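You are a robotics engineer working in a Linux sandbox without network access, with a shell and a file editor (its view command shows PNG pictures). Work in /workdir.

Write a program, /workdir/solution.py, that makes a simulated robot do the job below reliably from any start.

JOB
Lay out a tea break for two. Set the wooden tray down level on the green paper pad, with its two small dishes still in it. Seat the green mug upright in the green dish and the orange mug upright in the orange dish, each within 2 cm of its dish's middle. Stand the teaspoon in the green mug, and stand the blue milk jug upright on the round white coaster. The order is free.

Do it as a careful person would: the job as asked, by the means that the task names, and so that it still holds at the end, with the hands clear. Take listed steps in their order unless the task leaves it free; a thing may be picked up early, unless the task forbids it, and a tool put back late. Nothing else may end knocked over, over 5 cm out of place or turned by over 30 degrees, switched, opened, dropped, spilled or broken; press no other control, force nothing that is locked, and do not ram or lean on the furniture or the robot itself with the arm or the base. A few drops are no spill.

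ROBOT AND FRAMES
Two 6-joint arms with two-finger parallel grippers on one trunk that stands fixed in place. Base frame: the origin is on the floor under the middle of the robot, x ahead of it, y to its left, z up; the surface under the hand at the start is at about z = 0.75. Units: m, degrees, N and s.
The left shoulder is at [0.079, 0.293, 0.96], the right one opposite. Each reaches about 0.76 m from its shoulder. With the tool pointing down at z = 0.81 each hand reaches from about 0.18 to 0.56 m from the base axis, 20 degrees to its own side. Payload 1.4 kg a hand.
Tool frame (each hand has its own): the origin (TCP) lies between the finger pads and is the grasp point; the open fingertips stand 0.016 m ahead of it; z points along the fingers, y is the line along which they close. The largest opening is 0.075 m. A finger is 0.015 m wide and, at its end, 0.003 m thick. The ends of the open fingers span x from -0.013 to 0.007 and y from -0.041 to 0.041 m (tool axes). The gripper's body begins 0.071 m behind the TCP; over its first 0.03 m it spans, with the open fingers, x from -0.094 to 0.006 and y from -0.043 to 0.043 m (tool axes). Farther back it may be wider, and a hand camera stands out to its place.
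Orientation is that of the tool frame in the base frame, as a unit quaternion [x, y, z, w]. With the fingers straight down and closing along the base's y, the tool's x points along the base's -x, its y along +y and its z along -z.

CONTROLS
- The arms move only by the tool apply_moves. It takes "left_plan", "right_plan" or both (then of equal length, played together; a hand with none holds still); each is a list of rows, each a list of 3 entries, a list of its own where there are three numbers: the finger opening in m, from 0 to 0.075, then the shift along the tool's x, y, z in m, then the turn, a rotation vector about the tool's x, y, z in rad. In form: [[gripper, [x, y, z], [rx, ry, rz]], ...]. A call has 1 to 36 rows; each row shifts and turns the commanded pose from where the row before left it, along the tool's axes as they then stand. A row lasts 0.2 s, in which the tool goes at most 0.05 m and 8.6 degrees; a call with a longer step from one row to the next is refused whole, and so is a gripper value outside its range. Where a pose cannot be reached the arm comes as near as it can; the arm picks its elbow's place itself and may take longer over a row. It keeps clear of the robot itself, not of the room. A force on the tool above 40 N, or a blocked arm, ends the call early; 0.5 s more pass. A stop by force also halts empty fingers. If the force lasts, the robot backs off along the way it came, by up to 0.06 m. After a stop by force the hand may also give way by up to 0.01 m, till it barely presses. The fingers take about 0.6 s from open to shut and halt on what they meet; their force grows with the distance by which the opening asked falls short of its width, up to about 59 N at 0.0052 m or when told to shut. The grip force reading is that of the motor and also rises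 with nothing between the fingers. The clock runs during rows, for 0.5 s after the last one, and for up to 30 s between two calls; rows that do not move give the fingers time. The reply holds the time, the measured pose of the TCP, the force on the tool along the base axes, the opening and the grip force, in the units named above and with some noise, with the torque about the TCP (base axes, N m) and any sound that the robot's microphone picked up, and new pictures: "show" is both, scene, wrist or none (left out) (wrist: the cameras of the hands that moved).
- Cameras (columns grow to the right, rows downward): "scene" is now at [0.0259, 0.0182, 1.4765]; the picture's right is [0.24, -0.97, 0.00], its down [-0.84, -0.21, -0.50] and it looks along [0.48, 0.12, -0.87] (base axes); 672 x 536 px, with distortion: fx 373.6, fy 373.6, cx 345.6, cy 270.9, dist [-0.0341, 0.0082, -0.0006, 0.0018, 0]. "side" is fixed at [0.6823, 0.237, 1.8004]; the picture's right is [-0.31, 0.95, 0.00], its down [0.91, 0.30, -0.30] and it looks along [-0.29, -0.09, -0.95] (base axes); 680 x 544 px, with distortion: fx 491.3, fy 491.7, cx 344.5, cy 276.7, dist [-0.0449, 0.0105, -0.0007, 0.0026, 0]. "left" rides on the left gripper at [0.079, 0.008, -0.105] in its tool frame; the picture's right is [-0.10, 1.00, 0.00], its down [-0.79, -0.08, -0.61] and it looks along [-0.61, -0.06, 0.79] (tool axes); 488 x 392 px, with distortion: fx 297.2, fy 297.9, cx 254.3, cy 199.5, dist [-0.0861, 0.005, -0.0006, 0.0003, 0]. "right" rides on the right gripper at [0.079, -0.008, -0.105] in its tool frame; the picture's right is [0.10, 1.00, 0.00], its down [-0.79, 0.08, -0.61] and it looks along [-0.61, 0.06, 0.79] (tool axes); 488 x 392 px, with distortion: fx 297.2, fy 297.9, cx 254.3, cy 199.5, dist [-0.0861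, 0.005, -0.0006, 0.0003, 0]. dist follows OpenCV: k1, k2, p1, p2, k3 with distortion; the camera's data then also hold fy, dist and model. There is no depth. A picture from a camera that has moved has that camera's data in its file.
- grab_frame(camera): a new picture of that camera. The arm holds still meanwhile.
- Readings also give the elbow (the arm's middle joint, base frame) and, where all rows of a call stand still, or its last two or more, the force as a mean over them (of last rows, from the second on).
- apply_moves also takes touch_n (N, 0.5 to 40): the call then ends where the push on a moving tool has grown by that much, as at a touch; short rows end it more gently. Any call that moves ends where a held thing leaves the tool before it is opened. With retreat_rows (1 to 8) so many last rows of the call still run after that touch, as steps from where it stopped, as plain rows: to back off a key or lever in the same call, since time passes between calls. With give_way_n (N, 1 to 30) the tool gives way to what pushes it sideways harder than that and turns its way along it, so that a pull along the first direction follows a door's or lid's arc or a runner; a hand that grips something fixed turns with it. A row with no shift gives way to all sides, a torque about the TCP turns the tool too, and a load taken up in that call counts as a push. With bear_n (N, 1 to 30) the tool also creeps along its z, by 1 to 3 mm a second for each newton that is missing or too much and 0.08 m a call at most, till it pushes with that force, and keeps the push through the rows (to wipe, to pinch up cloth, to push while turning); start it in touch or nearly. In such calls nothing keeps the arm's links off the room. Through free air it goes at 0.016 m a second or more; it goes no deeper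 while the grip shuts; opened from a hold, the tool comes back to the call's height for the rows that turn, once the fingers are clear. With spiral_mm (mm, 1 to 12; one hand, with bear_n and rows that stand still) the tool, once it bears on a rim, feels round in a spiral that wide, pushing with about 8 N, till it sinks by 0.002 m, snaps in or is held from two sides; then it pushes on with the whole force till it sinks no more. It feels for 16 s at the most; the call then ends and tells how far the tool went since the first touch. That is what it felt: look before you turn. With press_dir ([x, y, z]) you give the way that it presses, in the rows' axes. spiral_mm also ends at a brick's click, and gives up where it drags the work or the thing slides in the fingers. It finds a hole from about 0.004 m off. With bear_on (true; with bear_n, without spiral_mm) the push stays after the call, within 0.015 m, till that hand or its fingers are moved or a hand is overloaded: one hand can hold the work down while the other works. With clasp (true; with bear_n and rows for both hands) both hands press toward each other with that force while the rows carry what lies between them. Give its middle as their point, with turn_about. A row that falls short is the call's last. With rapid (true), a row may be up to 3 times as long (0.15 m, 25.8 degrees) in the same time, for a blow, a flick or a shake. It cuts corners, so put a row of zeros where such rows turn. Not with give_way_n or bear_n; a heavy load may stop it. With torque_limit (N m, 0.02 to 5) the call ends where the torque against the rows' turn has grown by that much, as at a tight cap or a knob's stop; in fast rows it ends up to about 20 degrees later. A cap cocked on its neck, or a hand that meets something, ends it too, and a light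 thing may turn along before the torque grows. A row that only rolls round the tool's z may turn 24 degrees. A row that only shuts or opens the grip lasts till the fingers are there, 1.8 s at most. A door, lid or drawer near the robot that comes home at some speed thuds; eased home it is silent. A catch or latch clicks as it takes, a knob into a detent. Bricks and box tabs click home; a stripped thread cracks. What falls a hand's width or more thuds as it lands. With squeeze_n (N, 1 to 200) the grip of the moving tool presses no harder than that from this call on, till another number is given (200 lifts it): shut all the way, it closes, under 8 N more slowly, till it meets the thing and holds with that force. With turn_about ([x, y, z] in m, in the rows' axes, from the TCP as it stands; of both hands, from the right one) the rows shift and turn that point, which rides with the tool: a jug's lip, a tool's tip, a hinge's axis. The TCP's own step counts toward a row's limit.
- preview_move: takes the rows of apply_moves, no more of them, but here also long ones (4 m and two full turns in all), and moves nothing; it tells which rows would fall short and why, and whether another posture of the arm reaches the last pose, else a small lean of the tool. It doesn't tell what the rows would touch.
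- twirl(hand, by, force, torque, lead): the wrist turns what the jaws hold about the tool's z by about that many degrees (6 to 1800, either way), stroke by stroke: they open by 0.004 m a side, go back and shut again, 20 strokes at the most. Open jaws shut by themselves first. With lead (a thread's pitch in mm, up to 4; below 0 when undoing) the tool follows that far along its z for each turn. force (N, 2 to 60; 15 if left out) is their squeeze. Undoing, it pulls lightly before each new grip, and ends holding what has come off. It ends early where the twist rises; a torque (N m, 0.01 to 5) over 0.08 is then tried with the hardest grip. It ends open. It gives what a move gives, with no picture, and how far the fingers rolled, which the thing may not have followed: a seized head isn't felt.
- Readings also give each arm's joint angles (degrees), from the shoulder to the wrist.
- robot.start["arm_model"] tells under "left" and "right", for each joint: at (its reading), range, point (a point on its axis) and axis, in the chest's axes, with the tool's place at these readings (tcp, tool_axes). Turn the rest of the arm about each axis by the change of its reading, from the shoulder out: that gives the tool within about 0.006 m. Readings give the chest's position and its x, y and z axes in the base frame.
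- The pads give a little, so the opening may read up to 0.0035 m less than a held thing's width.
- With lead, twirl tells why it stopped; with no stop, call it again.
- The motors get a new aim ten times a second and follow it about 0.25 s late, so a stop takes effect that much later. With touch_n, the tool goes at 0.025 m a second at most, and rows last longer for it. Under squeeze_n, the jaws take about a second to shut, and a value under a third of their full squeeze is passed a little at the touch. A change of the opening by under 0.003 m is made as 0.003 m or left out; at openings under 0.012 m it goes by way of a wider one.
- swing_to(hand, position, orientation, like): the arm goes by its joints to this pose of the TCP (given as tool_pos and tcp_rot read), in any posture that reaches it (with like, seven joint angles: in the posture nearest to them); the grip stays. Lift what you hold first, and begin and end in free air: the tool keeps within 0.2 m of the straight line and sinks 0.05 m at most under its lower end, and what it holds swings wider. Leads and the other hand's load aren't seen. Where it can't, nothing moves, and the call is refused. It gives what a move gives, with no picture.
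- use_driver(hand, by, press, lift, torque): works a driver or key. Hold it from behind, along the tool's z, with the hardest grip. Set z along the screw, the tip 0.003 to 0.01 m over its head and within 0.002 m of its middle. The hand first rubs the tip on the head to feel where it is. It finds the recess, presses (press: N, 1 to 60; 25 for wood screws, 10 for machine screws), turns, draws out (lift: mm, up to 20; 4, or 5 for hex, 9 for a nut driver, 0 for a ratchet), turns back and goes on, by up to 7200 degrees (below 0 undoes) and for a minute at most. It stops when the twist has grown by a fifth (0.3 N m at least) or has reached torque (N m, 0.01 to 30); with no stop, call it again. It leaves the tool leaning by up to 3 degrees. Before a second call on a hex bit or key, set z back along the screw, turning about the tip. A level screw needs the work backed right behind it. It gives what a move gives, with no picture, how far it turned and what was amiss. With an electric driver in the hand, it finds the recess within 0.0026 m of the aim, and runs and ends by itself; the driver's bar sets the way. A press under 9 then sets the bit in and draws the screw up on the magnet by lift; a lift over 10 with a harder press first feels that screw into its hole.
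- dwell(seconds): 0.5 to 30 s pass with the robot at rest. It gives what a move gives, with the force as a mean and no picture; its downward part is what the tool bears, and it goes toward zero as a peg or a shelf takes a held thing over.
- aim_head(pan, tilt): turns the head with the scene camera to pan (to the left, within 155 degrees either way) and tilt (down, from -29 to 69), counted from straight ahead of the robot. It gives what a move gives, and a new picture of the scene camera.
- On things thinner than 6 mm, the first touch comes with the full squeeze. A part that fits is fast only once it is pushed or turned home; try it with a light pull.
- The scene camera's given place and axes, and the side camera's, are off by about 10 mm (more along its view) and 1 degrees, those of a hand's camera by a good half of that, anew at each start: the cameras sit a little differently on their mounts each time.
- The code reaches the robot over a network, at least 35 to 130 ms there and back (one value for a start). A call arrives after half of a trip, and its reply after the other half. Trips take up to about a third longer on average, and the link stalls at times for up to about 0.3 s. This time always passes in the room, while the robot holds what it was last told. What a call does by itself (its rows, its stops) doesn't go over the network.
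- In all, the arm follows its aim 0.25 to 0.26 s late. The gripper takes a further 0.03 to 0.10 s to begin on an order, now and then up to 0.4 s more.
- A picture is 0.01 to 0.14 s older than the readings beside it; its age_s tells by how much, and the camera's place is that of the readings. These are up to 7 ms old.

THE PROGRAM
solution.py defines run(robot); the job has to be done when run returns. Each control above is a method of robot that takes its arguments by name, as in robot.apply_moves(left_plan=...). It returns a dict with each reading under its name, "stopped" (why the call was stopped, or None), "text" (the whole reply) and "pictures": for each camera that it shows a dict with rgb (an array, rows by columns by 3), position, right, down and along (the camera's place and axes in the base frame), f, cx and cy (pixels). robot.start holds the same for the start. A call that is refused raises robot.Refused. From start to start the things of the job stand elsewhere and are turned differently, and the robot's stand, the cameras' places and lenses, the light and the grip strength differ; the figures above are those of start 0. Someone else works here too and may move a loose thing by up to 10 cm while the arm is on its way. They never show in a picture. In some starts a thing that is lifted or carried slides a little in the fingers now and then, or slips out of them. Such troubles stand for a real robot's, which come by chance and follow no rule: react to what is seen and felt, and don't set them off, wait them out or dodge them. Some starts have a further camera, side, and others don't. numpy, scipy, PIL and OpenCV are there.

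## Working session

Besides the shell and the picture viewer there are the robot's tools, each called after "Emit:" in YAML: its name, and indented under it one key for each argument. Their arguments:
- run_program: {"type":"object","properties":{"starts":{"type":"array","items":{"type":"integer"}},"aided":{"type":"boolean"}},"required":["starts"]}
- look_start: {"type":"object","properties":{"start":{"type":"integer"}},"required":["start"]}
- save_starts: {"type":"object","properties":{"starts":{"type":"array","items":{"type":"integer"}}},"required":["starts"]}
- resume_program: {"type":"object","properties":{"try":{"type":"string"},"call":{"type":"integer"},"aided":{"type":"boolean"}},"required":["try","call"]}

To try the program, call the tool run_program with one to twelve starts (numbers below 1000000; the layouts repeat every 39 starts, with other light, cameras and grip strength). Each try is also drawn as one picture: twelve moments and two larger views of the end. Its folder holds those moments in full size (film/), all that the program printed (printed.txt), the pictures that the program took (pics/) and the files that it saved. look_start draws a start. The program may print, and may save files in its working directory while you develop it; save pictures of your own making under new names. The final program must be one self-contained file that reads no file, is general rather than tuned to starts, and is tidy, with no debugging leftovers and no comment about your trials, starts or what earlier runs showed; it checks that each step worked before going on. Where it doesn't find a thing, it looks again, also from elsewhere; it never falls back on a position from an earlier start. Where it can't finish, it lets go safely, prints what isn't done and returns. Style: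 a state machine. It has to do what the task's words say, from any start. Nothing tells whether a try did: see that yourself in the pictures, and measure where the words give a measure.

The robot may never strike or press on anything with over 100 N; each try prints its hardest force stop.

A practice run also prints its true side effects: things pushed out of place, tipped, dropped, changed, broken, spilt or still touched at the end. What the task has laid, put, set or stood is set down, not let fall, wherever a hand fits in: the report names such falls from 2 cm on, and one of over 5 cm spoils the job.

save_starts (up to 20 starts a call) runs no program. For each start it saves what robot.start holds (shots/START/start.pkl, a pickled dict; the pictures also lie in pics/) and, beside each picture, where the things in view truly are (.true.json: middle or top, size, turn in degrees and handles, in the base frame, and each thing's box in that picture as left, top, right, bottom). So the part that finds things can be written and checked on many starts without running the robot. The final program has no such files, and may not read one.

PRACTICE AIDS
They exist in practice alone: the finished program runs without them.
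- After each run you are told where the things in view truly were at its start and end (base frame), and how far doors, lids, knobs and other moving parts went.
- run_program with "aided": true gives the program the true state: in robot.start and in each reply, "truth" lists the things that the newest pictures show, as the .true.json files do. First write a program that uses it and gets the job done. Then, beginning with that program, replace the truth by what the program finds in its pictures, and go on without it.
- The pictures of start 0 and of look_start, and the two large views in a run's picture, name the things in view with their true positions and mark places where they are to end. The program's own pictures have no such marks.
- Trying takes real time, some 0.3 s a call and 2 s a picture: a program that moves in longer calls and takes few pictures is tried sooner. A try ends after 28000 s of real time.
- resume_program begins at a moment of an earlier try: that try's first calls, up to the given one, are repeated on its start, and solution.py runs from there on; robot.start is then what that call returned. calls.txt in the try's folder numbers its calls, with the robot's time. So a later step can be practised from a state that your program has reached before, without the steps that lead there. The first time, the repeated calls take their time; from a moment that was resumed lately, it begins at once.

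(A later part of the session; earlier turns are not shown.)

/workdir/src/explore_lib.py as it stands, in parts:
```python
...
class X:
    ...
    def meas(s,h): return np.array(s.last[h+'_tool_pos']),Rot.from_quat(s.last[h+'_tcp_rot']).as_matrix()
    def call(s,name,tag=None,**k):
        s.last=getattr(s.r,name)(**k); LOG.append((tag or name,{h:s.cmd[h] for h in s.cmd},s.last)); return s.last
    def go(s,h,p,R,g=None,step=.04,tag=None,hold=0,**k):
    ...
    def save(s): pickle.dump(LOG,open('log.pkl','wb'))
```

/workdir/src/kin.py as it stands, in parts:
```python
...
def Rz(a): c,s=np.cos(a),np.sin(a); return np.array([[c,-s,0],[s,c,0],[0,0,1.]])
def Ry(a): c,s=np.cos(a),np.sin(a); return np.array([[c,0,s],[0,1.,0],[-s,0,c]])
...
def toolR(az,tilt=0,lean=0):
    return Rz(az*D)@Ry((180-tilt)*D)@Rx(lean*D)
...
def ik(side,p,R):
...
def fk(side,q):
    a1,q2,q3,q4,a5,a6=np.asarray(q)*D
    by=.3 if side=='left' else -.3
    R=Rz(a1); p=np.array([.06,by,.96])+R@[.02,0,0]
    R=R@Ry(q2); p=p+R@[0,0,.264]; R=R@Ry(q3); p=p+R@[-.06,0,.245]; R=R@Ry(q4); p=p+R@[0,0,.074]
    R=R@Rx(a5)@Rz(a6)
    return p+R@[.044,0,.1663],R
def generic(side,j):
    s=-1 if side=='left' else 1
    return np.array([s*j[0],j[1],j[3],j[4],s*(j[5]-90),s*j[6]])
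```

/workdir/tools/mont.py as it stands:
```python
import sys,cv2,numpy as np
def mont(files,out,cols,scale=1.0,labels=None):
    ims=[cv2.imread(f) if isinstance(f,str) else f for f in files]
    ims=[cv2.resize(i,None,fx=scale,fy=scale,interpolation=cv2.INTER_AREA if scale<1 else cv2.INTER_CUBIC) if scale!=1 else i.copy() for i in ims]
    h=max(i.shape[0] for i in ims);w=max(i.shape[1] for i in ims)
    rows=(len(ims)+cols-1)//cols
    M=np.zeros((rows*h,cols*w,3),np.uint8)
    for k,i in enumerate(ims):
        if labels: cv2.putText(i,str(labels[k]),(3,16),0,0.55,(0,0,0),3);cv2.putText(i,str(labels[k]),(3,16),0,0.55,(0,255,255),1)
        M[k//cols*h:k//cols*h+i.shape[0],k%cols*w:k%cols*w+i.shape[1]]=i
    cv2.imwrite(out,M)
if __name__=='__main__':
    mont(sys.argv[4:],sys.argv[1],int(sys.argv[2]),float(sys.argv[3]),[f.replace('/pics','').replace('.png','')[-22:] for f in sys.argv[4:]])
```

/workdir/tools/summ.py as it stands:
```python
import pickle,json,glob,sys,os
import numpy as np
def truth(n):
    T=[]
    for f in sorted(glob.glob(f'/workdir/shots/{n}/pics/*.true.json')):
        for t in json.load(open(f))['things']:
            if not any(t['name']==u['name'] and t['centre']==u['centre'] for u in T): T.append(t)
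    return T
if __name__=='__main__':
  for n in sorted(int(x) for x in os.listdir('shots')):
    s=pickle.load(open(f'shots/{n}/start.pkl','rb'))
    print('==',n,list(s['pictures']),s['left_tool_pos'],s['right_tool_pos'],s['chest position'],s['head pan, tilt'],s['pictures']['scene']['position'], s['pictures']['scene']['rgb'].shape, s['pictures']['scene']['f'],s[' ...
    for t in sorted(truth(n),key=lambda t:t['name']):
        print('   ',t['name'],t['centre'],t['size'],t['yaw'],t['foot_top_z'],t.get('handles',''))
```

```bash
cd /workdir; python3 tools/mont.py out/m1.png 4 1.0 runs/003_start0/pics/0{06,08,10,12,13,15}_right.png runs/003_start0/pics/0{18,19,20,23,24,25}_left.png; python3 tools/mont.py out/m2.png 3 0.95 runs/003_start0/pics/0{12,23,25,28}_scene.png runs/003_start0/pics/0*_side.png; ls runs/003_start0/pics | tail -12; ls runs/003_start0/film
```

```text
025_left.json
025_left.png
025_scene.json
025_scene.png
027_left.json
027_left.png
027_scene.json
027_scene.png
028_scene.json
028_scene.png
030_side.json
030_side.png
00_0s.png
01_7s.png
02_13s.png
03_14s.png
04_16s.png
05_22s.png
06_31s.png
07_34s.png
08_35s.png
09_40s.png
10_41s.png
11_41s.png
```

View /workdir/out/m1.png

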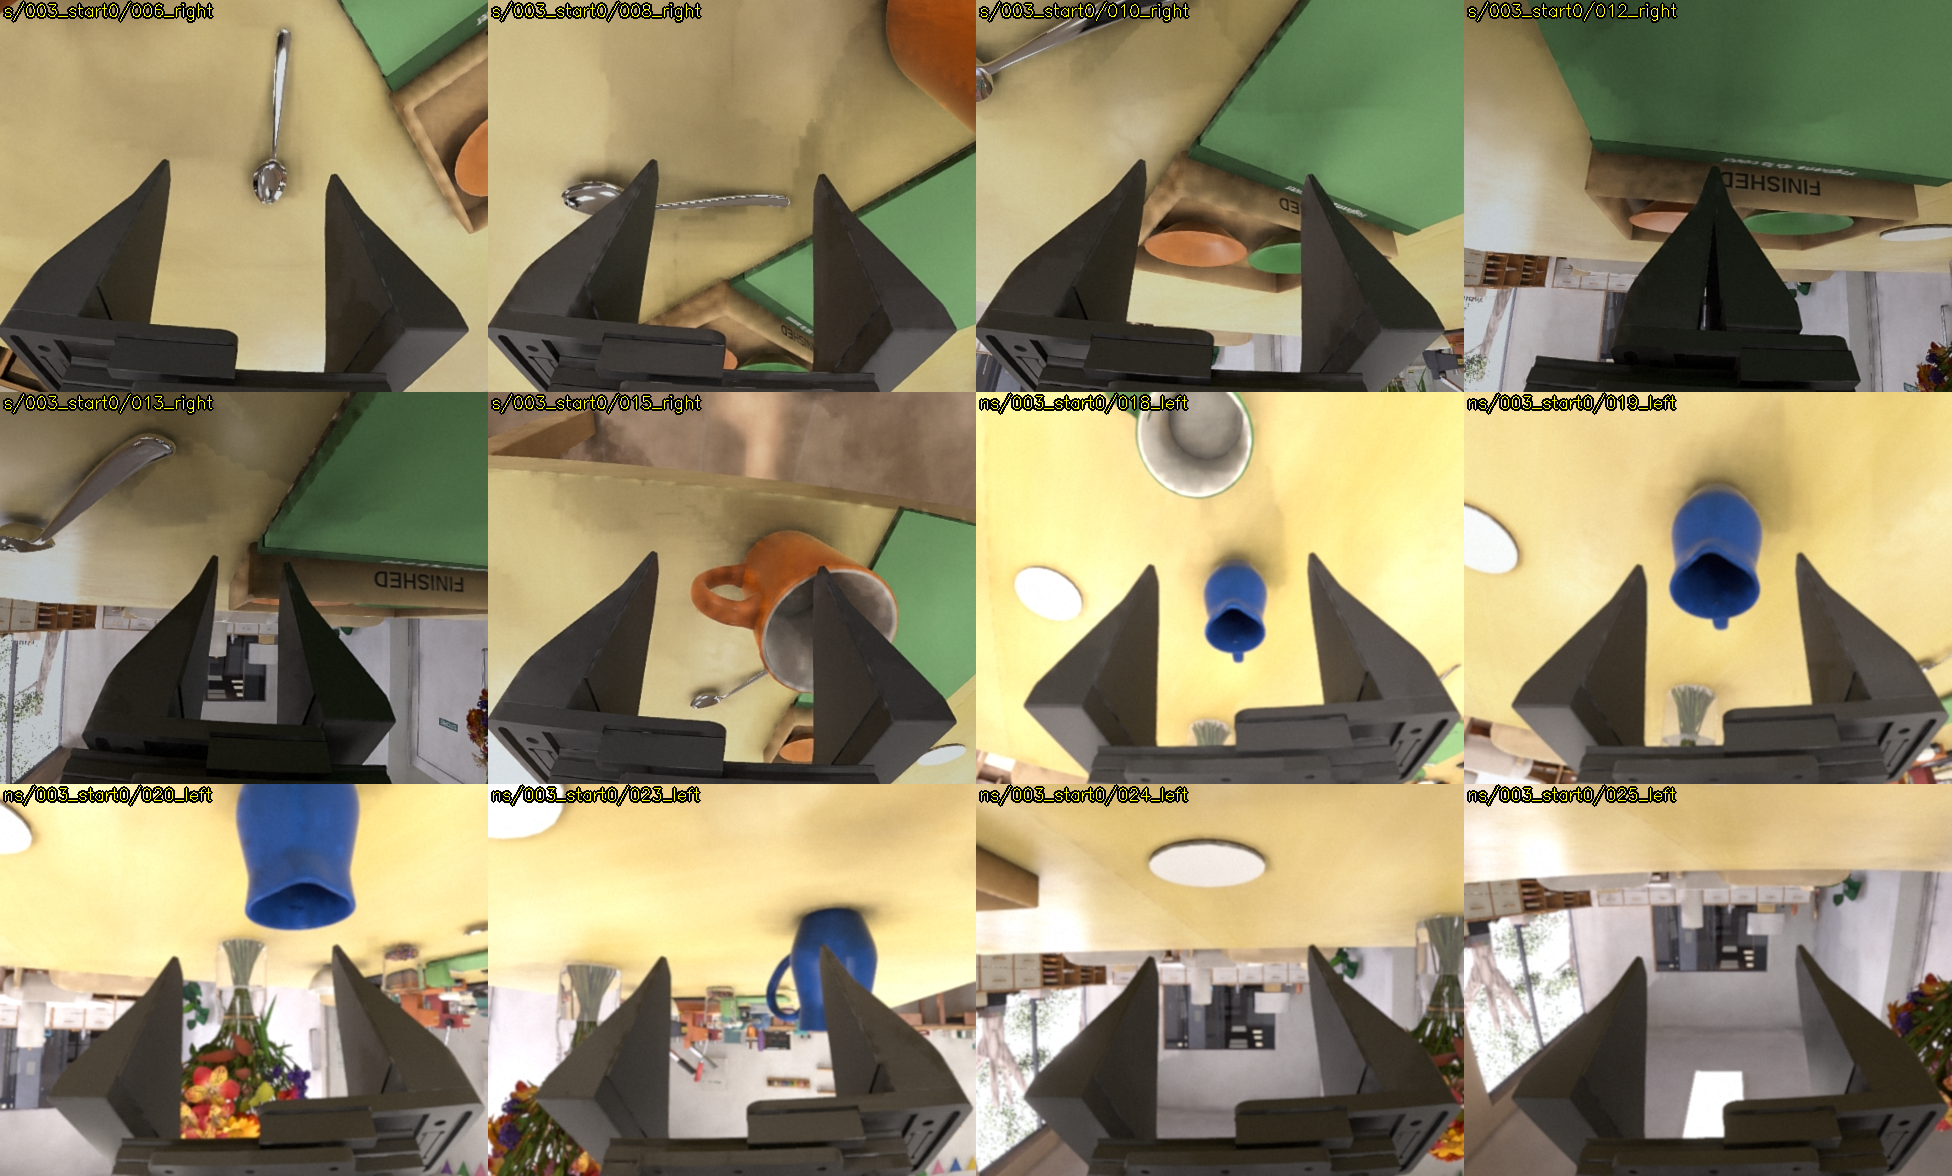

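View /workdir/runs/003_start0/film.png

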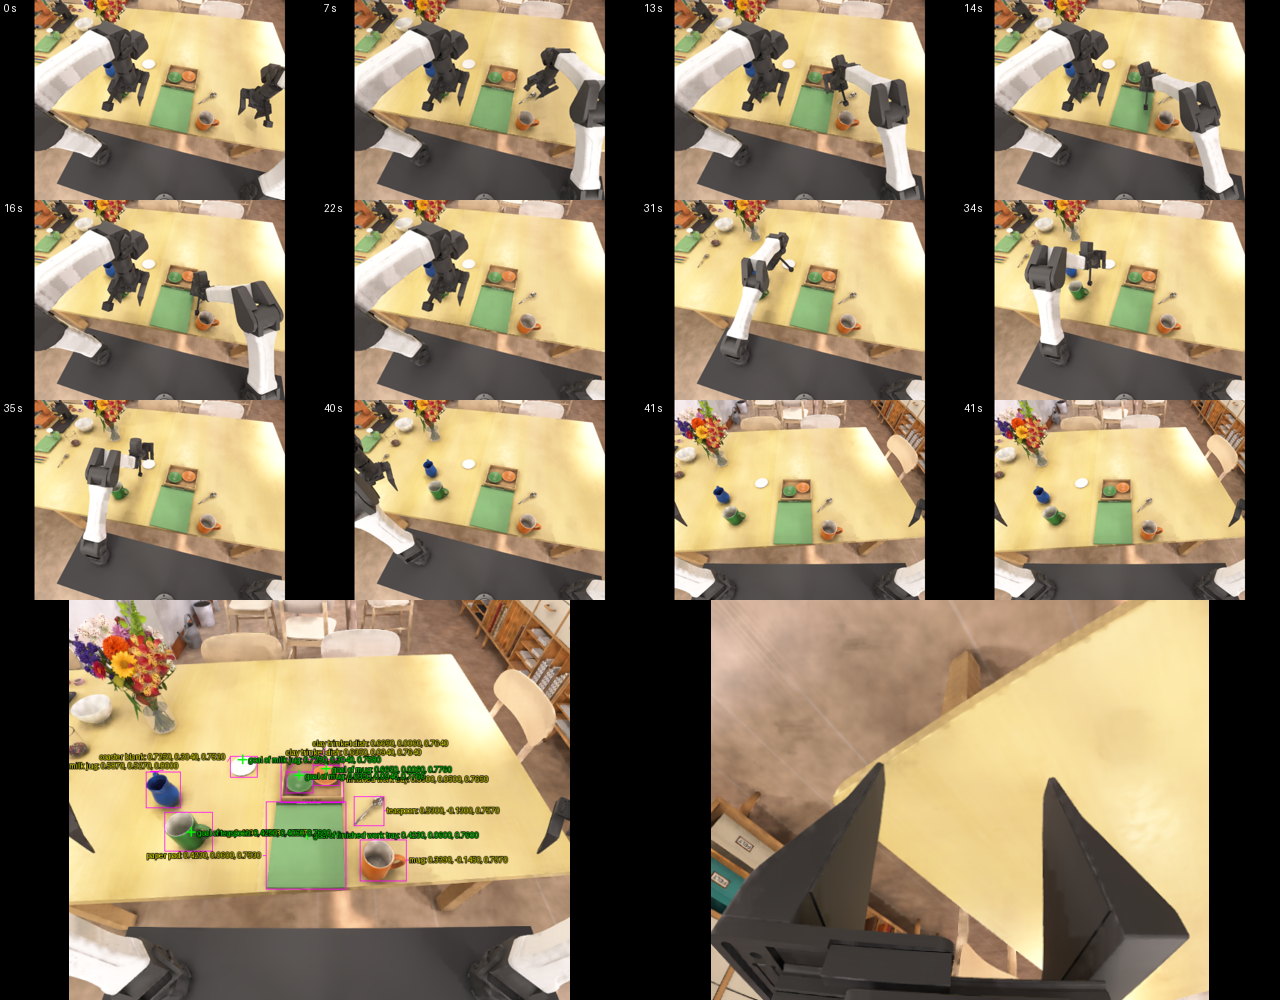

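```bash
cd /workdir; cat > tools/common.py <<'E'
import sys,pickle,json,glob,os
sys.path[:0]=['/workdir/tools','/workdir/src']
import numpy as np,cv2
from kin import *
from mont import mont
from summ import truth
np.set_printoptions(precision=4,suppress=True,linewidth=200)
def proj(pic,P):
    Rc=np.array([pic['right'],pic['down'],pic['along']]); X=(np.asarray(P)-pic['position'])@Rc.T
    z=np.maximum(X[:,2],1e-3);x=X[:,0]/z;y=X[:,1]/z;k1,k2,p1,p2,_=pic['dist'];r2=np.minimum(x*x+y*y,2.5);s=1+k1*r2+k2*r2*r2
    return np.c_[pic['f']*(x*s+2*p1*x*y+p2*(r2+2*x*x))+pic['cx'],pic['fy']*(y*s+p1*(r2+2*y*y)+2*p2*x*y)+pic['cy']]
def outline(t):
    c=np.array(t['centre']);s=t['size'];R=Rz(t['yaw']*D);z0,z1=t['foot_top_z'];a=np.linspace(0,2*np.pi,60)
    circ=lambda r,z,dx=0:np.c_[dx+r*np.cos(a),r*np.sin(a),0*a]@R.T+[c[0],c[1],z]
    def rect(z):
        C=np.array([[1,1],[1,-1],[-1,-1],[-1,1],[1,1]])*np.array(s[:2])/2
        P=np.vstack([np.linspace(C[i],C[i+1],15) for i in range(4)])
        return np.c_[P,0*P[:,0]]@R.T+[c[0],c[1],z]
    n=t['name']
    if n=='mug': return [circ(.039,z1,-.019),circ(.036,z0,-.019)]
    if n=='milk jug': return [circ(.034,z1,-.02),circ(.028,z0,-.02)]
    if 'dish' in n or 'coaster' in n: return [circ(s[0]/2,z1)]
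    if 'pad' in n: return [rect(z1)]
    return [rect(z0),rect(z1)]
def overlay(pic,T,sc=1):
    im=cv2.resize(pic['rgb'][...,::-1],None,fx=sc,fy=sc,interpolation=cv2.INTER_CUBIC)
    for t in T:
        for P in outline(t):
            if ((P-pic['position'])@pic['along']).min()<.03: continue
            cv2.polylines(im,[np.round(((proj(pic,P)+.5)*sc-.5)*16).astype(np.int32)],False,(255,0,255),1,cv2.LINE_AA,4)
    return im
E
python3 - <<'E'
import sys; sys.path.insert(0,'tools')
from common import *
L=pickle.load(open('runs/003_start0/log.pkl','rb'))
T=truth(0); ims=[]
for tag,c,r in L:
    for k,p in r['pictures'].items():
        if k in('left','right'): ims.append(overlay(p,T))
ims=[ims[i] for i in (0,1,2,3,4,6,9,10)]
for n,k in ((1,'left'),(9,'right'),(11,'left'),(4,'right')):
    s=pickle.load(open(f'shots/{n}/start.pkl','rb')); ims.append(overlay(s['pictures'][k],truth(n)))
mont(ims,'out/m1.png',4)
for n in range(12):
    s=pickle.load(open(f'shots/{n}/start.pkl','rb'))
    for h in ('left','right'):
        p=s['pictures'][h];R=Rot.from_quat(s[h+'_tcp_rot']).as_matrix()
        print(n,h,R.T@(p['position']-s[h+'_tool_pos']),R.T@p['along'],R.T@p['right'],p['f'],p['cx'],p['cy'],p['dist'])
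E
```

```text
0 left [ 0.0799  0.0075 -0.1051] [-0.6086 -0.0605  0.7911] [-0.0993  0.995  -0.0003] 297.2 254.3 199.5 [-0.0861  0.005  -0.0006  0.0003  0.    ]
0 right [ 0.0801 -0.0076 -0.1052] [-0.6093  0.0593  0.7908] [ 0.0956  0.9954 -0.0008] 297.2 254.3 199.5 [-0.0861  0.005  -0.0006  0.0003  0.    ]
1 left [ 0.0796  0.008  -0.1048] [-0.6094 -0.0628  0.7903] [-0.0992  0.995   0.0024] 297.2 254.3 199.5 [-0.0861  0.005  -0.0006  0.0003  0.    ]
1 right [ 0.08   -0.007  -0.1049] [-0.6091  0.0568  0.791 ] [0.0957 0.9954 0.0022] 297.2 254.3 199.5 [-0.0861  0.005  -0.0006  0.0003  0.    ]
2 left [ 0.0793  0.0081 -0.1049] [-0.6111 -0.0611  0.7892] [-0.0986  0.9951  0.0008] 297.2 254.3 199.5 [-0.0861  0.005  -0.0006  0.0003  0.    ]
2 right [ 0.0794 -0.0068 -0.1053] [-0.6101  0.0572  0.7903] [0.0966 0.9953 0.0025] 297.2 254.3 199.5 [-0.0861  0.005  -0.0006  0.0003  0.    ]
3 left [ 0.0797  0.0079 -0.105 ] [-0.6092 -0.0586  0.7907] [-0.0972  0.9952 -0.0012] 297.2 254.3 199.5 [-0.0861  0.005  -0.0006  0.0003  0.    ]
3 right [ 0.0799 -0.0066 -0.1051] [-0.6088  0.0583  0.7911] [0.0972 0.9952 0.0016] 297.2 254.3 199.5 [-0.0861  0.005  -0.0006  0.0003  0.    ]
4 left [ 0.0796  0.0074 -0.1048] [-0.6087 -0.059   0.7912] [-0.0973  0.9953 -0.0007] 297.2 254.3 199.5 [-0.0861  0.005  -0.0006  0.0003  0.    ]
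4 right [ 0.0804 -0.0078 -0.1051] [-0.6097  0.0591  0.7905] [0.0977 0.9952 0.0011] 297.2 254.3 199.5 [-0.0861  0.005  -0.0006  0.0003  0.    ]
5 left [ 0.0792  0.0079 -0.1051] [-0.6091 -0.0604  0.7908] [-0.0974  0.9952  0.001 ] 297.2 254.3 199.5 [-0.0861  0.005  -0.0006  0.0003  0.    ]
5 right [ 0.079  -0.0068 -0.105 ] [-0.6104  0.0583  0.7898] [0.0969 0.9953 0.0015] 297.2 254.3 199.5 [-0.0861  0.005  -0.0006  0.0003  0.    ]
6 left [ 0.0793  0.0084 -0.1049] [-0.6083 -0.062   0.7912] [-0.0986  0.9951  0.0023] 297.2 254.3 199.5 [-0.0861  0.005  -0.0006  0.0003  0.    ]
6 right [ 0.0791 -0.007  -0.1049] [-0.6103  0.0605  0.7898] [ 0.0984  0.9951 -0.0003] 297.2 254.3 199.5 [-0.0861  0.005  -0.0006  0.0003  0.    ]
7 left [ 0.0791  0.0083 -0.1052] [-0.6077 -0.0611  0.7918] [-0.0994  0.9951  0.0005] 297.2 254.3 199.5 [-0.0861  0.005  -0.0006  0.0003  0.    ]
7 right [ 0.0792 -0.0066 -0.1053] [-0.6076  0.0574  0.7921] [0.0962 0.9953 0.0018] 297.2 254.3 199.5 [-0.0861  0.005  -0.0006  0.0003  0.    ]
8 left [ 0.0796  0.0076 -0.1048] [-0.6102 -0.0591  0.79  ] [-0.0981  0.9952 -0.0012] 297.2 254.3 199.5 [-0.0861  0.005  -0.0006  0.0003  0.    ]
8 right [ 0.0802 -0.0075 -0.1052] [-0.609   0.0589  0.791 ] [0.0979 0.9951 0.0014] 297.2 254.3 199.5 [-0.0861  0.005  -0.0006  0.0003  0.    ]
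9 left [ 0.0792  0.0079 -0.1051] [-0.6081 -0.0588  0.7917] [-0.0966  0.9953 -0.0003] 297.2 254.3 199.5 [-0.0861  0.005  -0.0006  0.0003  0.    ]
9 right [ 0.0783 -0.0074 -0.105 ] [-0.6084  0.0594  0.7914] [0.098  0.9952 0.0007] 297.2 254.3 199.5 [-0.0861  0.005  -0.0006  0.0003  0.    ]
10 left [ 0.079   0.0083 -0.1052] [-0.607  -0.0598  0.7925] [-0.0973  0.9952  0.0007] 297.2 254.3 199.5 [-0.0861  0.005  -0.0006  0.0003  0.    ]
10 right [ 0.0784 -0.0071 -0.1049] [-0.6069  0.06    0.7926] [ 0.0979  0.9951 -0.0004] 297.2 254.3 199.5 [-0.0861  0.005  -0.0006  0.0003  0.    ]
11 left [ 0.0788  0.0075 -0.1051] [-0.6091 -0.0587  0.7909] [-0.0973  0.9952 -0.001 ] 297.2 254.3 199.5 [-0.0861  0.005  -0.0006  0.0003  0.    ]
11 right [ 0.0755 -0.0087 -0.101 ] [-0.6097  0.0615  0.7902] [ 0.0975  0.9953 -0.0022] 297.2 254.3 199.5 [-0.0861  0.005  -0.0006  0.0003  0.    ]
```

View /workdir/out/m1.png

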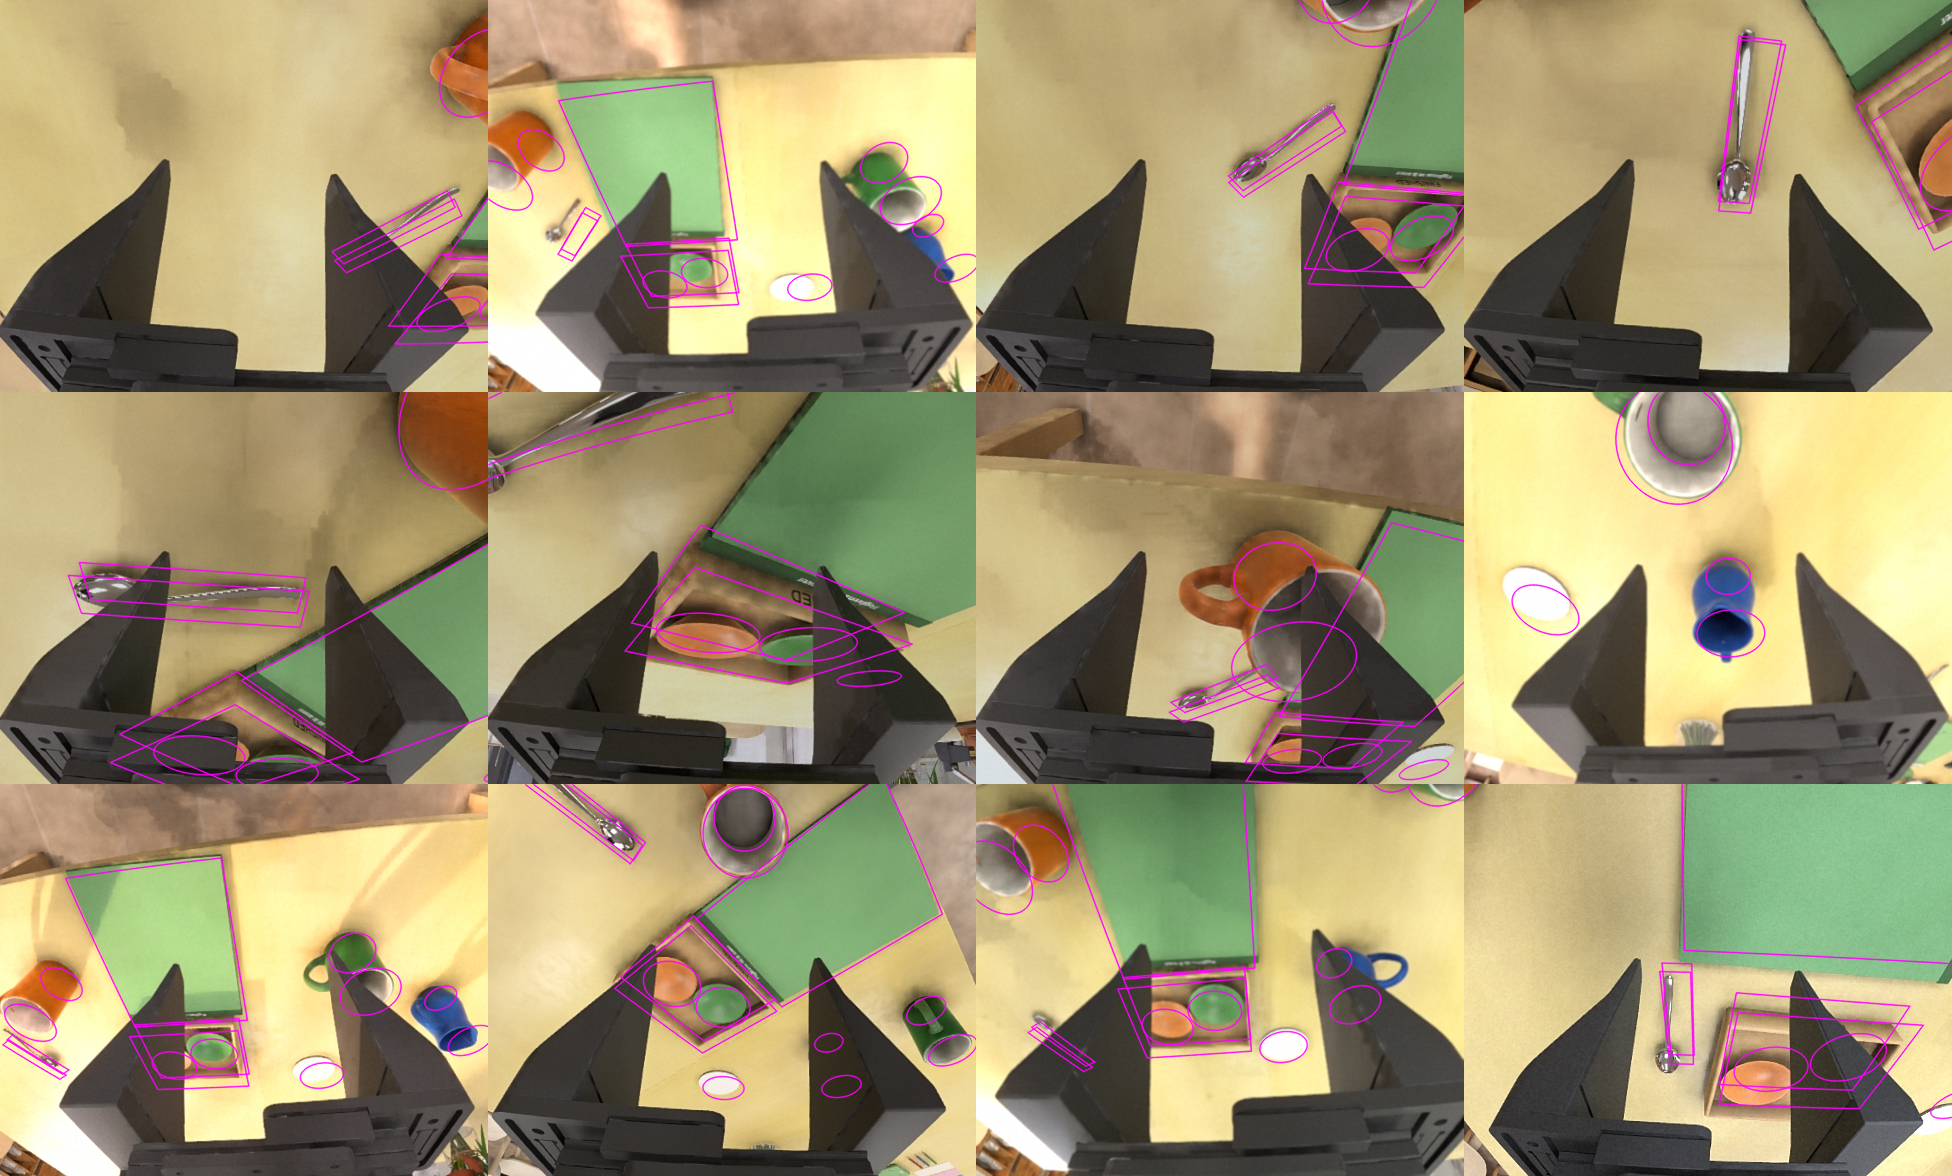

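```bash
cd /workdir; python3 - <<'E'
import sys; sys.path.insert(0,'tools')
from common import *
L=pickle.load(open('runs/003_start0/log.pkl','rb'))
for tag,c,r in L[5:9]:
    p,R=fk('right',generic('right',r['right_joint angles'])); print(p-r['right_tool_pos'],ik('right',r['right_tool_pos'],Rot.from_quat(r['right_tcp_rot']).as_matrix()), [k for k in r if k not in L[0][2]], r['truth'][0].keys())
def ok(q,s): return s>.004 and abs(q[3])<86 and abs(q[4])<85 and abs(q[5])<116 and q[2]<170
for n in range(39):
    t=[t for t in truth(n) if 'tray' in t['name']][0]
    u=Rz((t['yaw']+90)*D); g=np.array(t['centre'])+u@[-.082,0,0]; g[2]=.776
    out=[]
    for h in('left','right'):
        for az in (90,-90):
          o=[]
          for tilt in (-30,-15,0,20,40):
            best=None
            for fw in range(0,45,2):
                R=toolR(az+t['yaw']+90,tilt,fw*np.sign(az))
                if ok(*ik(h,g,R)) and ok(*ik(h,g+[0,0,.02],R)): best=fw;break
            o.append('%2s'%('-' if best is None else best))
          out.append(h[0]+'%+d:'%az+' '.join(o))
    print('%2d'%n,g[:2],' | '.join(out))
E
```

```text
[ 0.0002  0.     -0.0001] (array([12.6417, 40.9149, 55.2185, 83.631 , -0.5347, 12.2991]), np.float64(0.03340032154639533)) ["right joints allow a turn about the tool's z of"] dict_keys(['name', 'centre', 'size', 'yaw', 'tilt', 'foot_top_z'])
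[ 0.     -0.0003  0.0002] (array([16.1568, 54.7159, 50.8795, 73.9394, -0.2151, 61.08  ]), np.float64(0.026833044718348353)) ["right joints allow a turn about the tool's z of"] dict_keys(['name', 'centre', 'size', 'yaw', 'tilt', 'foot_top_z'])
[ 0.0001  0.0002 -0.0005] (array([ 23.8766,  60.1962,  56.1795,  64.3079,  -0.1339, -20.6415]), np.float64(0.03494885702925621)) ["right joints allow a turn about the tool's z of"] dict_keys(['name', 'centre', 'size', 'yaw', 'tilt', 'foot_top_z'])
[0.     0.0002 0.    ] (array([ 24.379 ,  68.8126,  22.6829,  89.416 ,  -0.099 , -11.9843]), np.float64(0.0015631784132839055)) ['right hand out of reach, approached as far as the arm can', "right joints allow a turn about the tool's z of"] dict_keys(['name', 'centre', 'size', 'yaw', 'tilt', 'foot_top_z'])
 0 [0.568 0.05 ] l+90: 0  0  6 16 28 | l-90:34 26 18  6  0 | r+90: -  - 38 22  6 | r-90: -  -  - 40  -
 1 [0.568 0.037] l+90: 0  2  8 20 30 | l-90:38 30 20  8  0 | r+90: -  - 34 18  6 | r-90: -  -  - 38 44
 2 [ 0.518 -0.036] l+90: -  -  -  - 44 | l-90: - 36 22  6  0 | r+90:28 18  8  0  0 | r-90: 0  0  0 30 34
 3 [0.629 0.   ] l+90: -  - 26 38  - | l-90: -  - 42 28 18 | r+90: -  - 42 28 18 | r-90: -  - 26 38  -
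 4 [ 0.518 -0.166] l+90: -  -  -  -  - | l-90: -  -  - 42 14 | r+90: 4  0  0  0  0 | r-90: 0  0  0  0 10
 5 [0.602 0.   ] l+90: 8 12 28 32 42 | l-90: - 44 34 22 10 | r+90: - 44 34 22 10 | r-90: 8 12 28 32 42
 6 [0.568 0.168] l+90: 0  0  0  4 12 | l-90:16 10  4  0  0 | r+90: -  -  -  - 32 | r-90: -  -  -  -  -
 7 [0.598 0.   ] l+90: 6  - 30 30 42 | l-90: - 44 34 20 10 | r+90: - 44 34 20 10 | r-90: 6  - 30 30 42
 8 [0.518 0.071] l+90: 0  0  0 20 28 | l-90:22 12  2  0  0 | r+90: -  - 32 12  0 | r-90: -  -  -  -  -
 9 [ 0.45  -0.354] l+90: -  -  -  -  - | l-90: -  -  -  -  - | r+90: 0  0  0  0  0 | r-90: 0  -  -  -  -
10 [ 0.638 -0.05 ] l+90: -  - 42  -  - | l-90: -  -  - 42 26 | r+90: - 42 34 24 16 | r-90:14 18 24 32 40
11 [0.468 0.292] l+90: 0  0  0  0  0 | l-90: 0  0  0  0  0 | r+90: -  -  -  -  - | r-90: -  -  -  -  -
12 [ 0.518 -0.162] l+90: -  -  -  -  - | l-90: -  -  - 40 14 | r+90: 6  0  0  0  0 | r-90: 0  0  0  0 10
13 [0.568 0.06 ] l+90: 0  0  6 16 26 | l-90:34 24 16  6  0 | r+90: -  - 42 24  8 | r-90: -  -  - 42  -
14 [ 0.603 -0.1  ] l+90: -  -  -  -  - | l-90: -  -  -  - 24 | r+90:32 26 20 10  4 | r-90: 4  6 10 18 26
15 [ 0.568 -0.098] l+90: -  -  -  -  - | l-90: -  -  - 32 14 | r+90:26 18 12  2  0 | r-90: 0  0  2 10 20
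16 [ 0.568 -0.01 ] l+90: 0  - 44 34 38 | l-90: - 40 28 14  2 | r+90:44 34 24 12  2 | r-90: 0  4 36 28 34
17 [ 0.618 -0.019] l+90: -  - 36 38  - | l-90: -  - 44 30 16 | r+90: - 44 36 22 12 | r-90:10 16 22 32 42
18 [0.568 0.007] l+90: 0  4 38 30 36 | l-90:44 36 26 12  2 | r+90: - 38 28 14  2 | r-90: 0  - 44 32 38
19 [0.568 0.011] l+90: 0  4 36 28 34 | l-90:44 34 24 12  2 | r+90: - 40 28 14  2 | r-90: 0  -  - 34 38
20 [ 0.468 -0.103] l+90: -  -  -  -  - | l-90: -  - 30  8  0 | r+90: 6  0  0  0  0 | r-90: 0  0  0 18 30
21 [ 0.568 -0.041] l+90: -  -  - 40 44 | l-90: -  - 36 20  6 | r+90:36 28 20  8  0 | r-90: 0  2  8 20 30
22 [0.568 0.074] l+90: 0  0  4 14 24 | l-90:30 22 14  4  0 | r+90: -  -  - 26 10 | r-90: -  -  - 44  -
23 [ 0.568 -0.104] l+90: -  -  -  -  - | l-90: -  -  - 34 16 | r+90:26 18 10  2  0 | r-90: 0  0  2 10 20
24 [ 0.518 -0.198] l+90: -  -  -  -  - | l-90: -  -  -  - 24 | r+90: 0  0  0  0  0 | r-90: 0  0  0  0  2
25 [ 0.468 -0.062] l+90: -  -  -  -  - | l-90: - 34 18  0  0 | r+90:14  2  0  0  0 | r-90: 0  0  0 34 38
26 [ 0.568 -0.063] l+90: -  -  - 42  - | l-90: -  - 42 24  8 | r+90:32 24 16  6  0 | r-90: 0  0  6 14 26
27 [ 0.662 -0.05 ] l+90: -  - 44  -  - | l-90: -  -  -  - 34 | r+90: -  - 42 30 22 | r-90:20 24 30 38 44
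28 [0.518 0.028] l+90: 0  0 44 32 36 | l-90:30 20 10  0  0 | r+90:44 34 20  4  0 | r-90: -  -  - 44 42
29 [ 0.518 -0.143] l+90: -  -  -  -  - | l-90: -  -  - 32 10 | r+90: 8  0  0  0  0 | r-90: 0  0  0  0 14
30 [ 0.402 -0.331] l+90: -  -  -  -  - | l-90: -  -  -  -  - | r+90: 0  0  0  0  0 | r-90: 0  -  -  -  -
31 [ 0.468 -0.03 ] l+90: -  -  -  -  - | l-90:38 24 10  0  0 | r+90:22 10  0  0  0 | r-90: 0  0  - 42 42
32 [ 0.418 -0.09 ] l+90: -  -  -  -  - | l-90: - 34 14  0  0 | r+90: 0  0  0  0  0 | r-90: 0  0  0 38 42
33 [ 0.618 -0.192] l+90: -  -  -  -  - | l-90: -  -  -  -  - | r+90:22 18 14 10  6 | r-90: 8  8 10 14 18
34 [ 0.411 -0.392] l+90: -  -  -  -  - | l-90: -  -  -  -  - | r+90: 0  0  0  0  0 | r-90: 0  0  0 42  -
35 [ 0.468 -0.153] l+90: -  -  -  -  - | l-90: -  -  - 22  0 | r+90: 0  0  0  0  0 | r-90: 0  0  0  0 20
36 [ 0.618 -0.149] l+90: -  -  -  -  - | l-90: -  -  -  -  - | r+90:28 22 18 12  6 | r-90: 6  8 12 16 24
37 [ 0.568 -0.002] l+90: 0  4 42 32 36 | l-90: - 38 28 14  2 | r+90: - 36 26 12  2 | r-90: 0  4 40 30 36
38 [ 0.568 -0.048] l+90: -  -  - 40  - | l-90: -  - 38 20  6 | r+90:36 28 18  6  0 | r-90: 0  0  6 18 28
```

```bash
cd /workdir; cat >> src/explore_lib.py <<'E'
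def things(r,name): return [t for t in r['truth'] if name in t['name']]
def show(x,*names):
    r=x.r.preview_move(left_plan=[[x.g['left'],[0,0,0],[0,0,0]]]) if not x.last['pictures'] else x.last
    for n in names:
        for t in things(r,n): print('     ',t['name'],t['centre'],t['yaw'],'tilt',t['tilt'],t['foot_top_z'])
def reach(h,p,R):
    q,s=ik(h,p,R); return s>.004 and abs(q[3])<86 and abs(q[4])<85 and abs(q[5])<116 and q[2]<170
def joint_go(x,h,p,R,tag=None,**k):
    q0,_=ik(h,*x.cmd[h]);q1,_=ik(h,p,R); assert reach(h,p,R),(q1,_)
    n=int(np.abs(q1-q0).max()/4.)+2; rows=[]; pp,RR=x.cmd[h]
    for i in range(1,n+1):
        p2,R2=fk(h,q0+(q1-q0)*i/n); rows.append([x.g[h],(RR.T@(p2-pp)).tolist(),Rot.from_matrix(RR.T@R2).as_rotvec().tolist()]); pp,RR=p2,R2
    for i in range(0,n,36): x.call('apply_moves',**{h+'_plan':rows[i:i+36]})
    x.cmd[h]=(pp,RR); return x.go(h,p,R,tag=tag,**k)
def park(x,h):
    s=1 if h=='left' else -1
    p,R=x.cmd[h]
    if p[2]<.96 and reach(h,[p[0],p[1],.96],R): x.go(h,[p[0],p[1],.96],R)
    joint_go(x,h,[.25,.52*s,1.0],toolR(45*s),'park')
E
cat > src/e2.py <<'E'
def run(robot):
    x=X(robot)
    try:
        t=things(robot.start,'tray')[0]; pad=things(robot.start,'pad')[0]
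        park(x,'left');park(x,'right')
        x.call('aim_head',pan=0,tilt=55)
        g=np.array(t['centre'])+[-.082,0,0]; g[2]=.774
        h='left' if g[1]>0 else 'right'; az=-90 if h=='left' else 90
        tilt=35
        for fw in range(0,45,2):
            R=Ry(-fw*D)@toolR(az,tilt)
            if reach(h,g,R) and reach(h,g+[0,0,.04],R): break
        print('fw',fw)
        joint_go(x,h,g+[-.07,0,.16],Ry(-(fw+5)*D)@toolR(az,tilt),'pre',show='wrist')
        x.go(h,g+[-.005,0,.04],R,g=.035,tag='above',show='wrist')
        r=x.go(h,g+[0,0,-.015],R,step=.01,tag='touch',touch_n=4)
        print(r['text'][-600:])
        pm,_=x.meas(h); 
        r=x.go(h,*x.cmd[h],tag='still',show='both')
        x.cmd[h]=x.meas(h)
        r=x.go(h,x.cmd[h][0]+[0,0,.003],x.cmd[h][1],tag='up')
        r=x.go(h,*x.cmd[h],g=0,hold=4,tag='shut',show='both'); show(x,'tray','dish','pad')
        p,R=x.cmd[h]
        r=x.go(h,p+[-.005,0,.035],R,step=.008,tag='lift',hold=3,show='both'); show(x,'tray','dish','pad')
        dst=np.array([pad['centre'][0]-.082,pad['centre'][1],p[2]+.035])
        R2=Ry(fw*D)@R
        r=x.go(h,dst,R2,step=.015,tag='carry',hold=3,show='both'); show(x,'tray','dish','pad')
        r=x.go(h,dst-[0,0,.04],R2,step=.005,tag='down',touch_n=4,show='both'); show(x,'tray','dish','pad')
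        x.cmd[h]=x.meas(h)
        r=x.go(h,*x.cmd[h],g=.025,hold=3,tag='open'); 
        r=x.go(h,x.cmd[h][0]+[0,0,.1],x.cmd[h][1],step=.02,tag='away',show='both'); show(x,'tray','dish','pad')
    finally: x.save()
E
cat src/kin.py src/explore_lib.py src/e2.py > solution.py
```

```text
(no output)
```

Emit:
run_program:
  starts: [13,27]
  aided: true

```text
start 13: the program ran to its end; ended at 34 s after 18 calls; force stops 0; side effects: none; picture: runs/004_start13/film.png
truly, at the start (base frame, m): finished work tray middle [0.65, 0.06, 0.765], turned -90.0 degrees; paper pad middle [0.433, 0.023, 0.753], turned -1.0 degrees; mug middle [0.394, 0.429, 0.797], turned -90.0 degrees; clay trinket dish middle [0.635, 0.104, 0.764], turned -90.0 degrees; mug middle [0.36, -0.261, 0.797], turned -90.0 degrees; clay trinket dish middle [0.665, 0.016, 0.764], turned -90.0 degrees; teaspoon middle [0.671, -0.221, 0.757], turned 142.0 degrees; milk jug middle [0.551, 0.296, 0.8], turned 0.0 degrees; coaster blank middle [0.649, 0.445, 0.752], turned -163.0 degrees
truly, at the end (base frame, m): finished work tray middle [0.65, 0.06, 0.765], turned -90.0 degrees; paper pad middle [0.433, 0.023, 0.753], turned -1.0 degrees; mug middle [0.394, 0.429, 0.797], turned -90.0 degrees; clay trinket dish middle [0.635, 0.104, 0.764], turned -90.0 degrees; mug middle [0.36, -0.261, 0.797], turned -90.0 degrees; clay trinket dish middle [0.665, 0.016, 0.764], turned -90.0 degrees; teaspoon middle [0.671, -0.221, 0.757], turned 142.0 degrees; milk jug middle [0.551, 0.296, 0.8], turned 0.0 degrees; coaster blank middle [0.649, 0.445, 0.752], turned -163.0 degrees
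-2.7] [0.  0.2 0. ] F [-3.4, 0.9, -0.8] [0.02, -0.04, 0.06] gap 0.035 0.1 None q [19.9, 68.5, 0.0, 37.6, 60.9, 57.5, -66.3]
shut left t 22.4 err [-1.3  0.5 -6. ] [ 0.   0.3 -0. ] F [5.6, -3.3, -0.5] [0.04, -0.01, 0.05] gap 0.0 43.5 None q [19.9, 68.5, 0.0, 38.4, 60.1, 57.5, -66.3]
      finished work tray [0.65, 0.06, 0.765] -90.0 tilt 0 [0.75, 0.78]
      clay trinket dish [0.635, 0.104, 0.764] -90.0 tilt 0 [0.755, 0.773]
      clay trinket dish [0.665, 0.016, 0.764] -90.0 tilt 0 [0.755, 0.773]
      paper pad [0.433, 0.023, 0.753] -1.0 tilt 0 [0.75, 0.757]
lift left t 24.6 err [ -1.4   1.5 -12. ] [ 0.3  0.7 -0.1] F [3.7, -0.9, -1.0] [0.02, 0.01, -0.01] gap 0.0 44.2 None q [20.0, 66.7, 0.0, 35.2, 65.6, 57.5, -66.3]
      finished work tray [0.65, 0.06, 0.765] -90.0 tilt 0 [0.75, 0.78]
      clay trinket dish [0.635, 0.104, 0.764] -90.0 tilt 0 [0.755, 0.773]
      clay trinket dish [0.665, 0.016, 0.764] -90.0 tilt 0 [0.755, 0.773]
      paper pad [0.433, 0.023, 0.753] -1.0 tilt 0 [0.75, 0.757]
carry left t 28.6 err [ 0.6  1.2 -3.9] [-0.2  0.5 -0.1] F [4.2, -2.2, -0.3] [-0.03, 0.03, -0.05] gap 0.0 44.2 None q [36.4, 22.2, 0.0, 112.1, 23.7, 62.0, -48.1]
      finished work tray [0.65, 0.06, 0.765] -90.0 tilt 0 [0.75, 0.78]
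      clay trinket dish [0.635, 0.104, 0.764] -90.0 tilt 0 [0.755, 0.773]
      clay trinket dish [0.665, 0.016, 0.764] -90.0 tilt 0 [0.755, 0.773]
      paper pad [0.433, 0.023, 0.753] -1.0 tilt 0 [0.75, 0.757]
down left t 30.9 err [ 1.9 -0.4  4.4] [-1.  -0.4 -0.1] F [1.5, 0.4, 3.0] [-0.01, 0.1, -0.03] gap 0.0 43.8 None q [36.5, 25.8, 0.0, 115.8, 15.2, 62.1, -48.0]
      finished work tray [0.65, 0.06, 0.765] -90.0 tilt 0 [0.75, 0.78]
      clay trinket dish [0.635, 0.104, 0.764] -90.0 tilt 0 [0.755, 0.773]
      clay trinket dish [0.665, 0.016, 0.764] -90.0 tilt 0 [0.755, 0.773]
      paper pad [0.433, 0.023, 0.753] -1.0 tilt 0 [0.75, 0.757]
open left t 32.5 err [-0.1  0.4 -0.8] [ 0.1  0.1 -0. ] F [-0.2, 0.5, 2.4] [0.03, 0.05, -0.01] gap 0.0251 0.1 None q [36.4, 25.9, 0.0, 115.8, 15.2, 62.1, -48.0]
away left t 34.2 err [ -1.5   1.6 -11.4] [ 0.8  1.1 -0.1] F [3.2, -1.3, -1.6] [-0.05, -0.04, 0.0] gap 0.0251 0.1 None q [36.4, 17.1, 0.0, 104.9, 36.0, 62.0, -48.1]
      finished work tray [0.65, 0.06, 0.765] -90.0 tilt 0 [0.75, 0.78]
      clay trinket dish [0.635, 0.104, 0.764] -90.0 tilt 0 [0.755, 0.773]
      clay trinket dish [0.665, 0.016, 0.764] -90.0 tilt 0 [0.755, 0.773]
      paper pad [0.433, 0.023, 0.753] -1.0 tilt 0 [0.75, 0.757]

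start 27: the program ran to its end; ended at 34 s after 19 calls; force stops 0; side effects: none; picture: runs/004_start27/film.png
truly, at the start (base frame, m): finished work tray middle [0.744, -0.05, 0.765], turned -90.0 degrees; paper pad middle [0.497, -0.025, 0.753], turned 88.0 degrees; mug middle [0.529, 0.282, 0.797], turned -90.0 degrees; clay trinket dish middle [0.729, -0.006, 0.764], turned -90.0 degrees; mug middle [0.43, -0.228, 0.797], turned -90.0 degrees; clay trinket dish middle [0.759, -0.094, 0.764], turned -90.0 degrees; teaspoon middle [0.801, -0.271, 0.757], turned 131.0 degrees; milk jug middle [0.656, 0.387, 0.8], turned -61.0 degrees; coaster blank middle [0.752, 0.246, 0.752], turned -101.0 degrees
truly, at the end (base frame, m): finished work tray middle [0.744, -0.05, 0.765], turned -90.0 degrees; paper pad middle [0.497, -0.025, 0.753], turned 88.0 degrees; mug middle [0.529, 0.282, 0.797], turned -90.0 degrees; clay trinket dish middle [0.729, -0.006, 0.764], turned -90.0 degrees; mug middle [0.43, -0.228, 0.797], turned -90.0 degrees; clay trinket dish middle [0.759, -0.094, 0.764], turned -90.0 degrees; teaspoon middle [0.801, -0.271, 0.757], turned 131.0 degrees; milk jug middle [0.656, 0.387, 0.8], turned -61.0 degrees; coaster blank middle [0.752, 0.246, 0.752], turned -101.0 degrees
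.1] F [3.5, 2.2, 0.6] [-0.03, 0.05, 0.05] gap 0.0 39.4 None q [19.9, 71.6, 0.0, 34.4, 39.9, 65.0, -69.7]
      finished work tray [0.744, -0.05, 0.765] -90.0 tilt 0 [0.75, 0.78]
      clay trinket dish [0.729, -0.006, 0.764] -90.0 tilt 0 [0.755, 0.773]
      clay trinket dish [0.759, -0.094, 0.764] -90.0 tilt 0 [0.755, 0.773]
      paper pad [0.497, -0.025, 0.753] 88.0 tilt 0 [0.75, 0.757]
lift right t 24.0 err [ -1.3  -1.5 -16.5] [-0.3  1.   0.2] F [0.3, 0.2, -2.6] [-0.02, -0.03, -0.03] gap 0.0 39.5 None q [19.9, 69.9, 0.0, 32.5, 44.4, 64.9, -69.7]
      finished work tray [0.744, -0.05, 0.765] -90.0 tilt 0 [0.75, 0.78]
      clay trinket dish [0.729, -0.006, 0.764] -90.0 tilt 0 [0.755, 0.773]
      clay trinket dish [0.759, -0.094, 0.764] -90.0 tilt 0 [0.755, 0.773]
      paper pad [0.497, -0.025, 0.753] 88.0 tilt 0 [0.75, 0.757]
carry right t 28.4 err [-0.3 -1.9 -8.7] [-0.7  0.2 -0.1] F [4.3, 1.6, 0.3] [-0.07, 0.0, 0.02] gap 0.0 38.9 None q [31.3, 31.9, 0.0, 94.9, 33.9, 61.3, -53.3]
      finished work tray [0.744, -0.05, 0.765] -90.0 tilt 0 [0.75, 0.78]
      clay trinket dish [0.729, -0.006, 0.764] -90.0 tilt 0 [0.755, 0.773]
      clay trinket dish [0.759, -0.094, 0.764] -90.0 tilt 0 [0.755, 0.773]
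      paper pad [0.497, -0.025, 0.753] 88.0 tilt 0 [0.75, 0.757]
down right t 30.9 err [ 0.9 -1.7  4.6] [-0.5 -0.  -0.3] F [-0.9, -0.4, -1.3] [-0.02, -0.03, -0.03] gap 0.0 39.7 stopped in row 9 (right hand): the force on the tool changed by as much as was asked; the commanded pose now lies on the row's line, as far along as the tool got q [31.2, 34.4, 0.0, 97.7, 28.3, 61.3, -53.3]
      finished work tray [0.744, -0.05, 0.765] -90.0 tilt 0 [0.75, 0.78]
      clay trinket dish [0.729, -0.006, 0.764] -90.0 tilt 0 [0.755, 0.773]
      clay trinket dish [0.759, -0.094, 0.764] -90.0 tilt 0 [0.755, 0.773]
      paper pad [0.497, -0.025, 0.753] 88.0 tilt 0 [0.75, 0.757]
open right t 32.5 err [-0.6  0.2  0. ] [0.1 0.2 0.2] F [-0.4, 0.3, -0.6] [0.0, -0.03, -0.05] gap 0.0251 0.1 None q [31.3, 34.4, 0.0, 97.7, 28.5, 61.1, -53.4]
away right t 34.0 err [-1.3 -1.7 -6.2] [0.  0.8 0.2] F [-2.2, 0.5, -3.0] [-0.02, -0.1, 0.04] gap 0.0251 0.0 None q [31.0, 27.9, 0.0, 85.2, 48.1, 60.8, -53.7]
      finished work tray [0.744, -0.05, 0.765] -90.0 tilt 0 [0.75, 0.78]
      clay trinket dish [0.729, -0.006, 0.764] -90.0 tilt 0 [0.755, 0.773]
      clay trinket dish [0.759, -0.094, 0.764] -90.0 tilt 0 [0.755, 0.773]
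      paper pad [0.497, -0.025, 0.753] 88.0 tilt 0 [0.75, 0.757]
```

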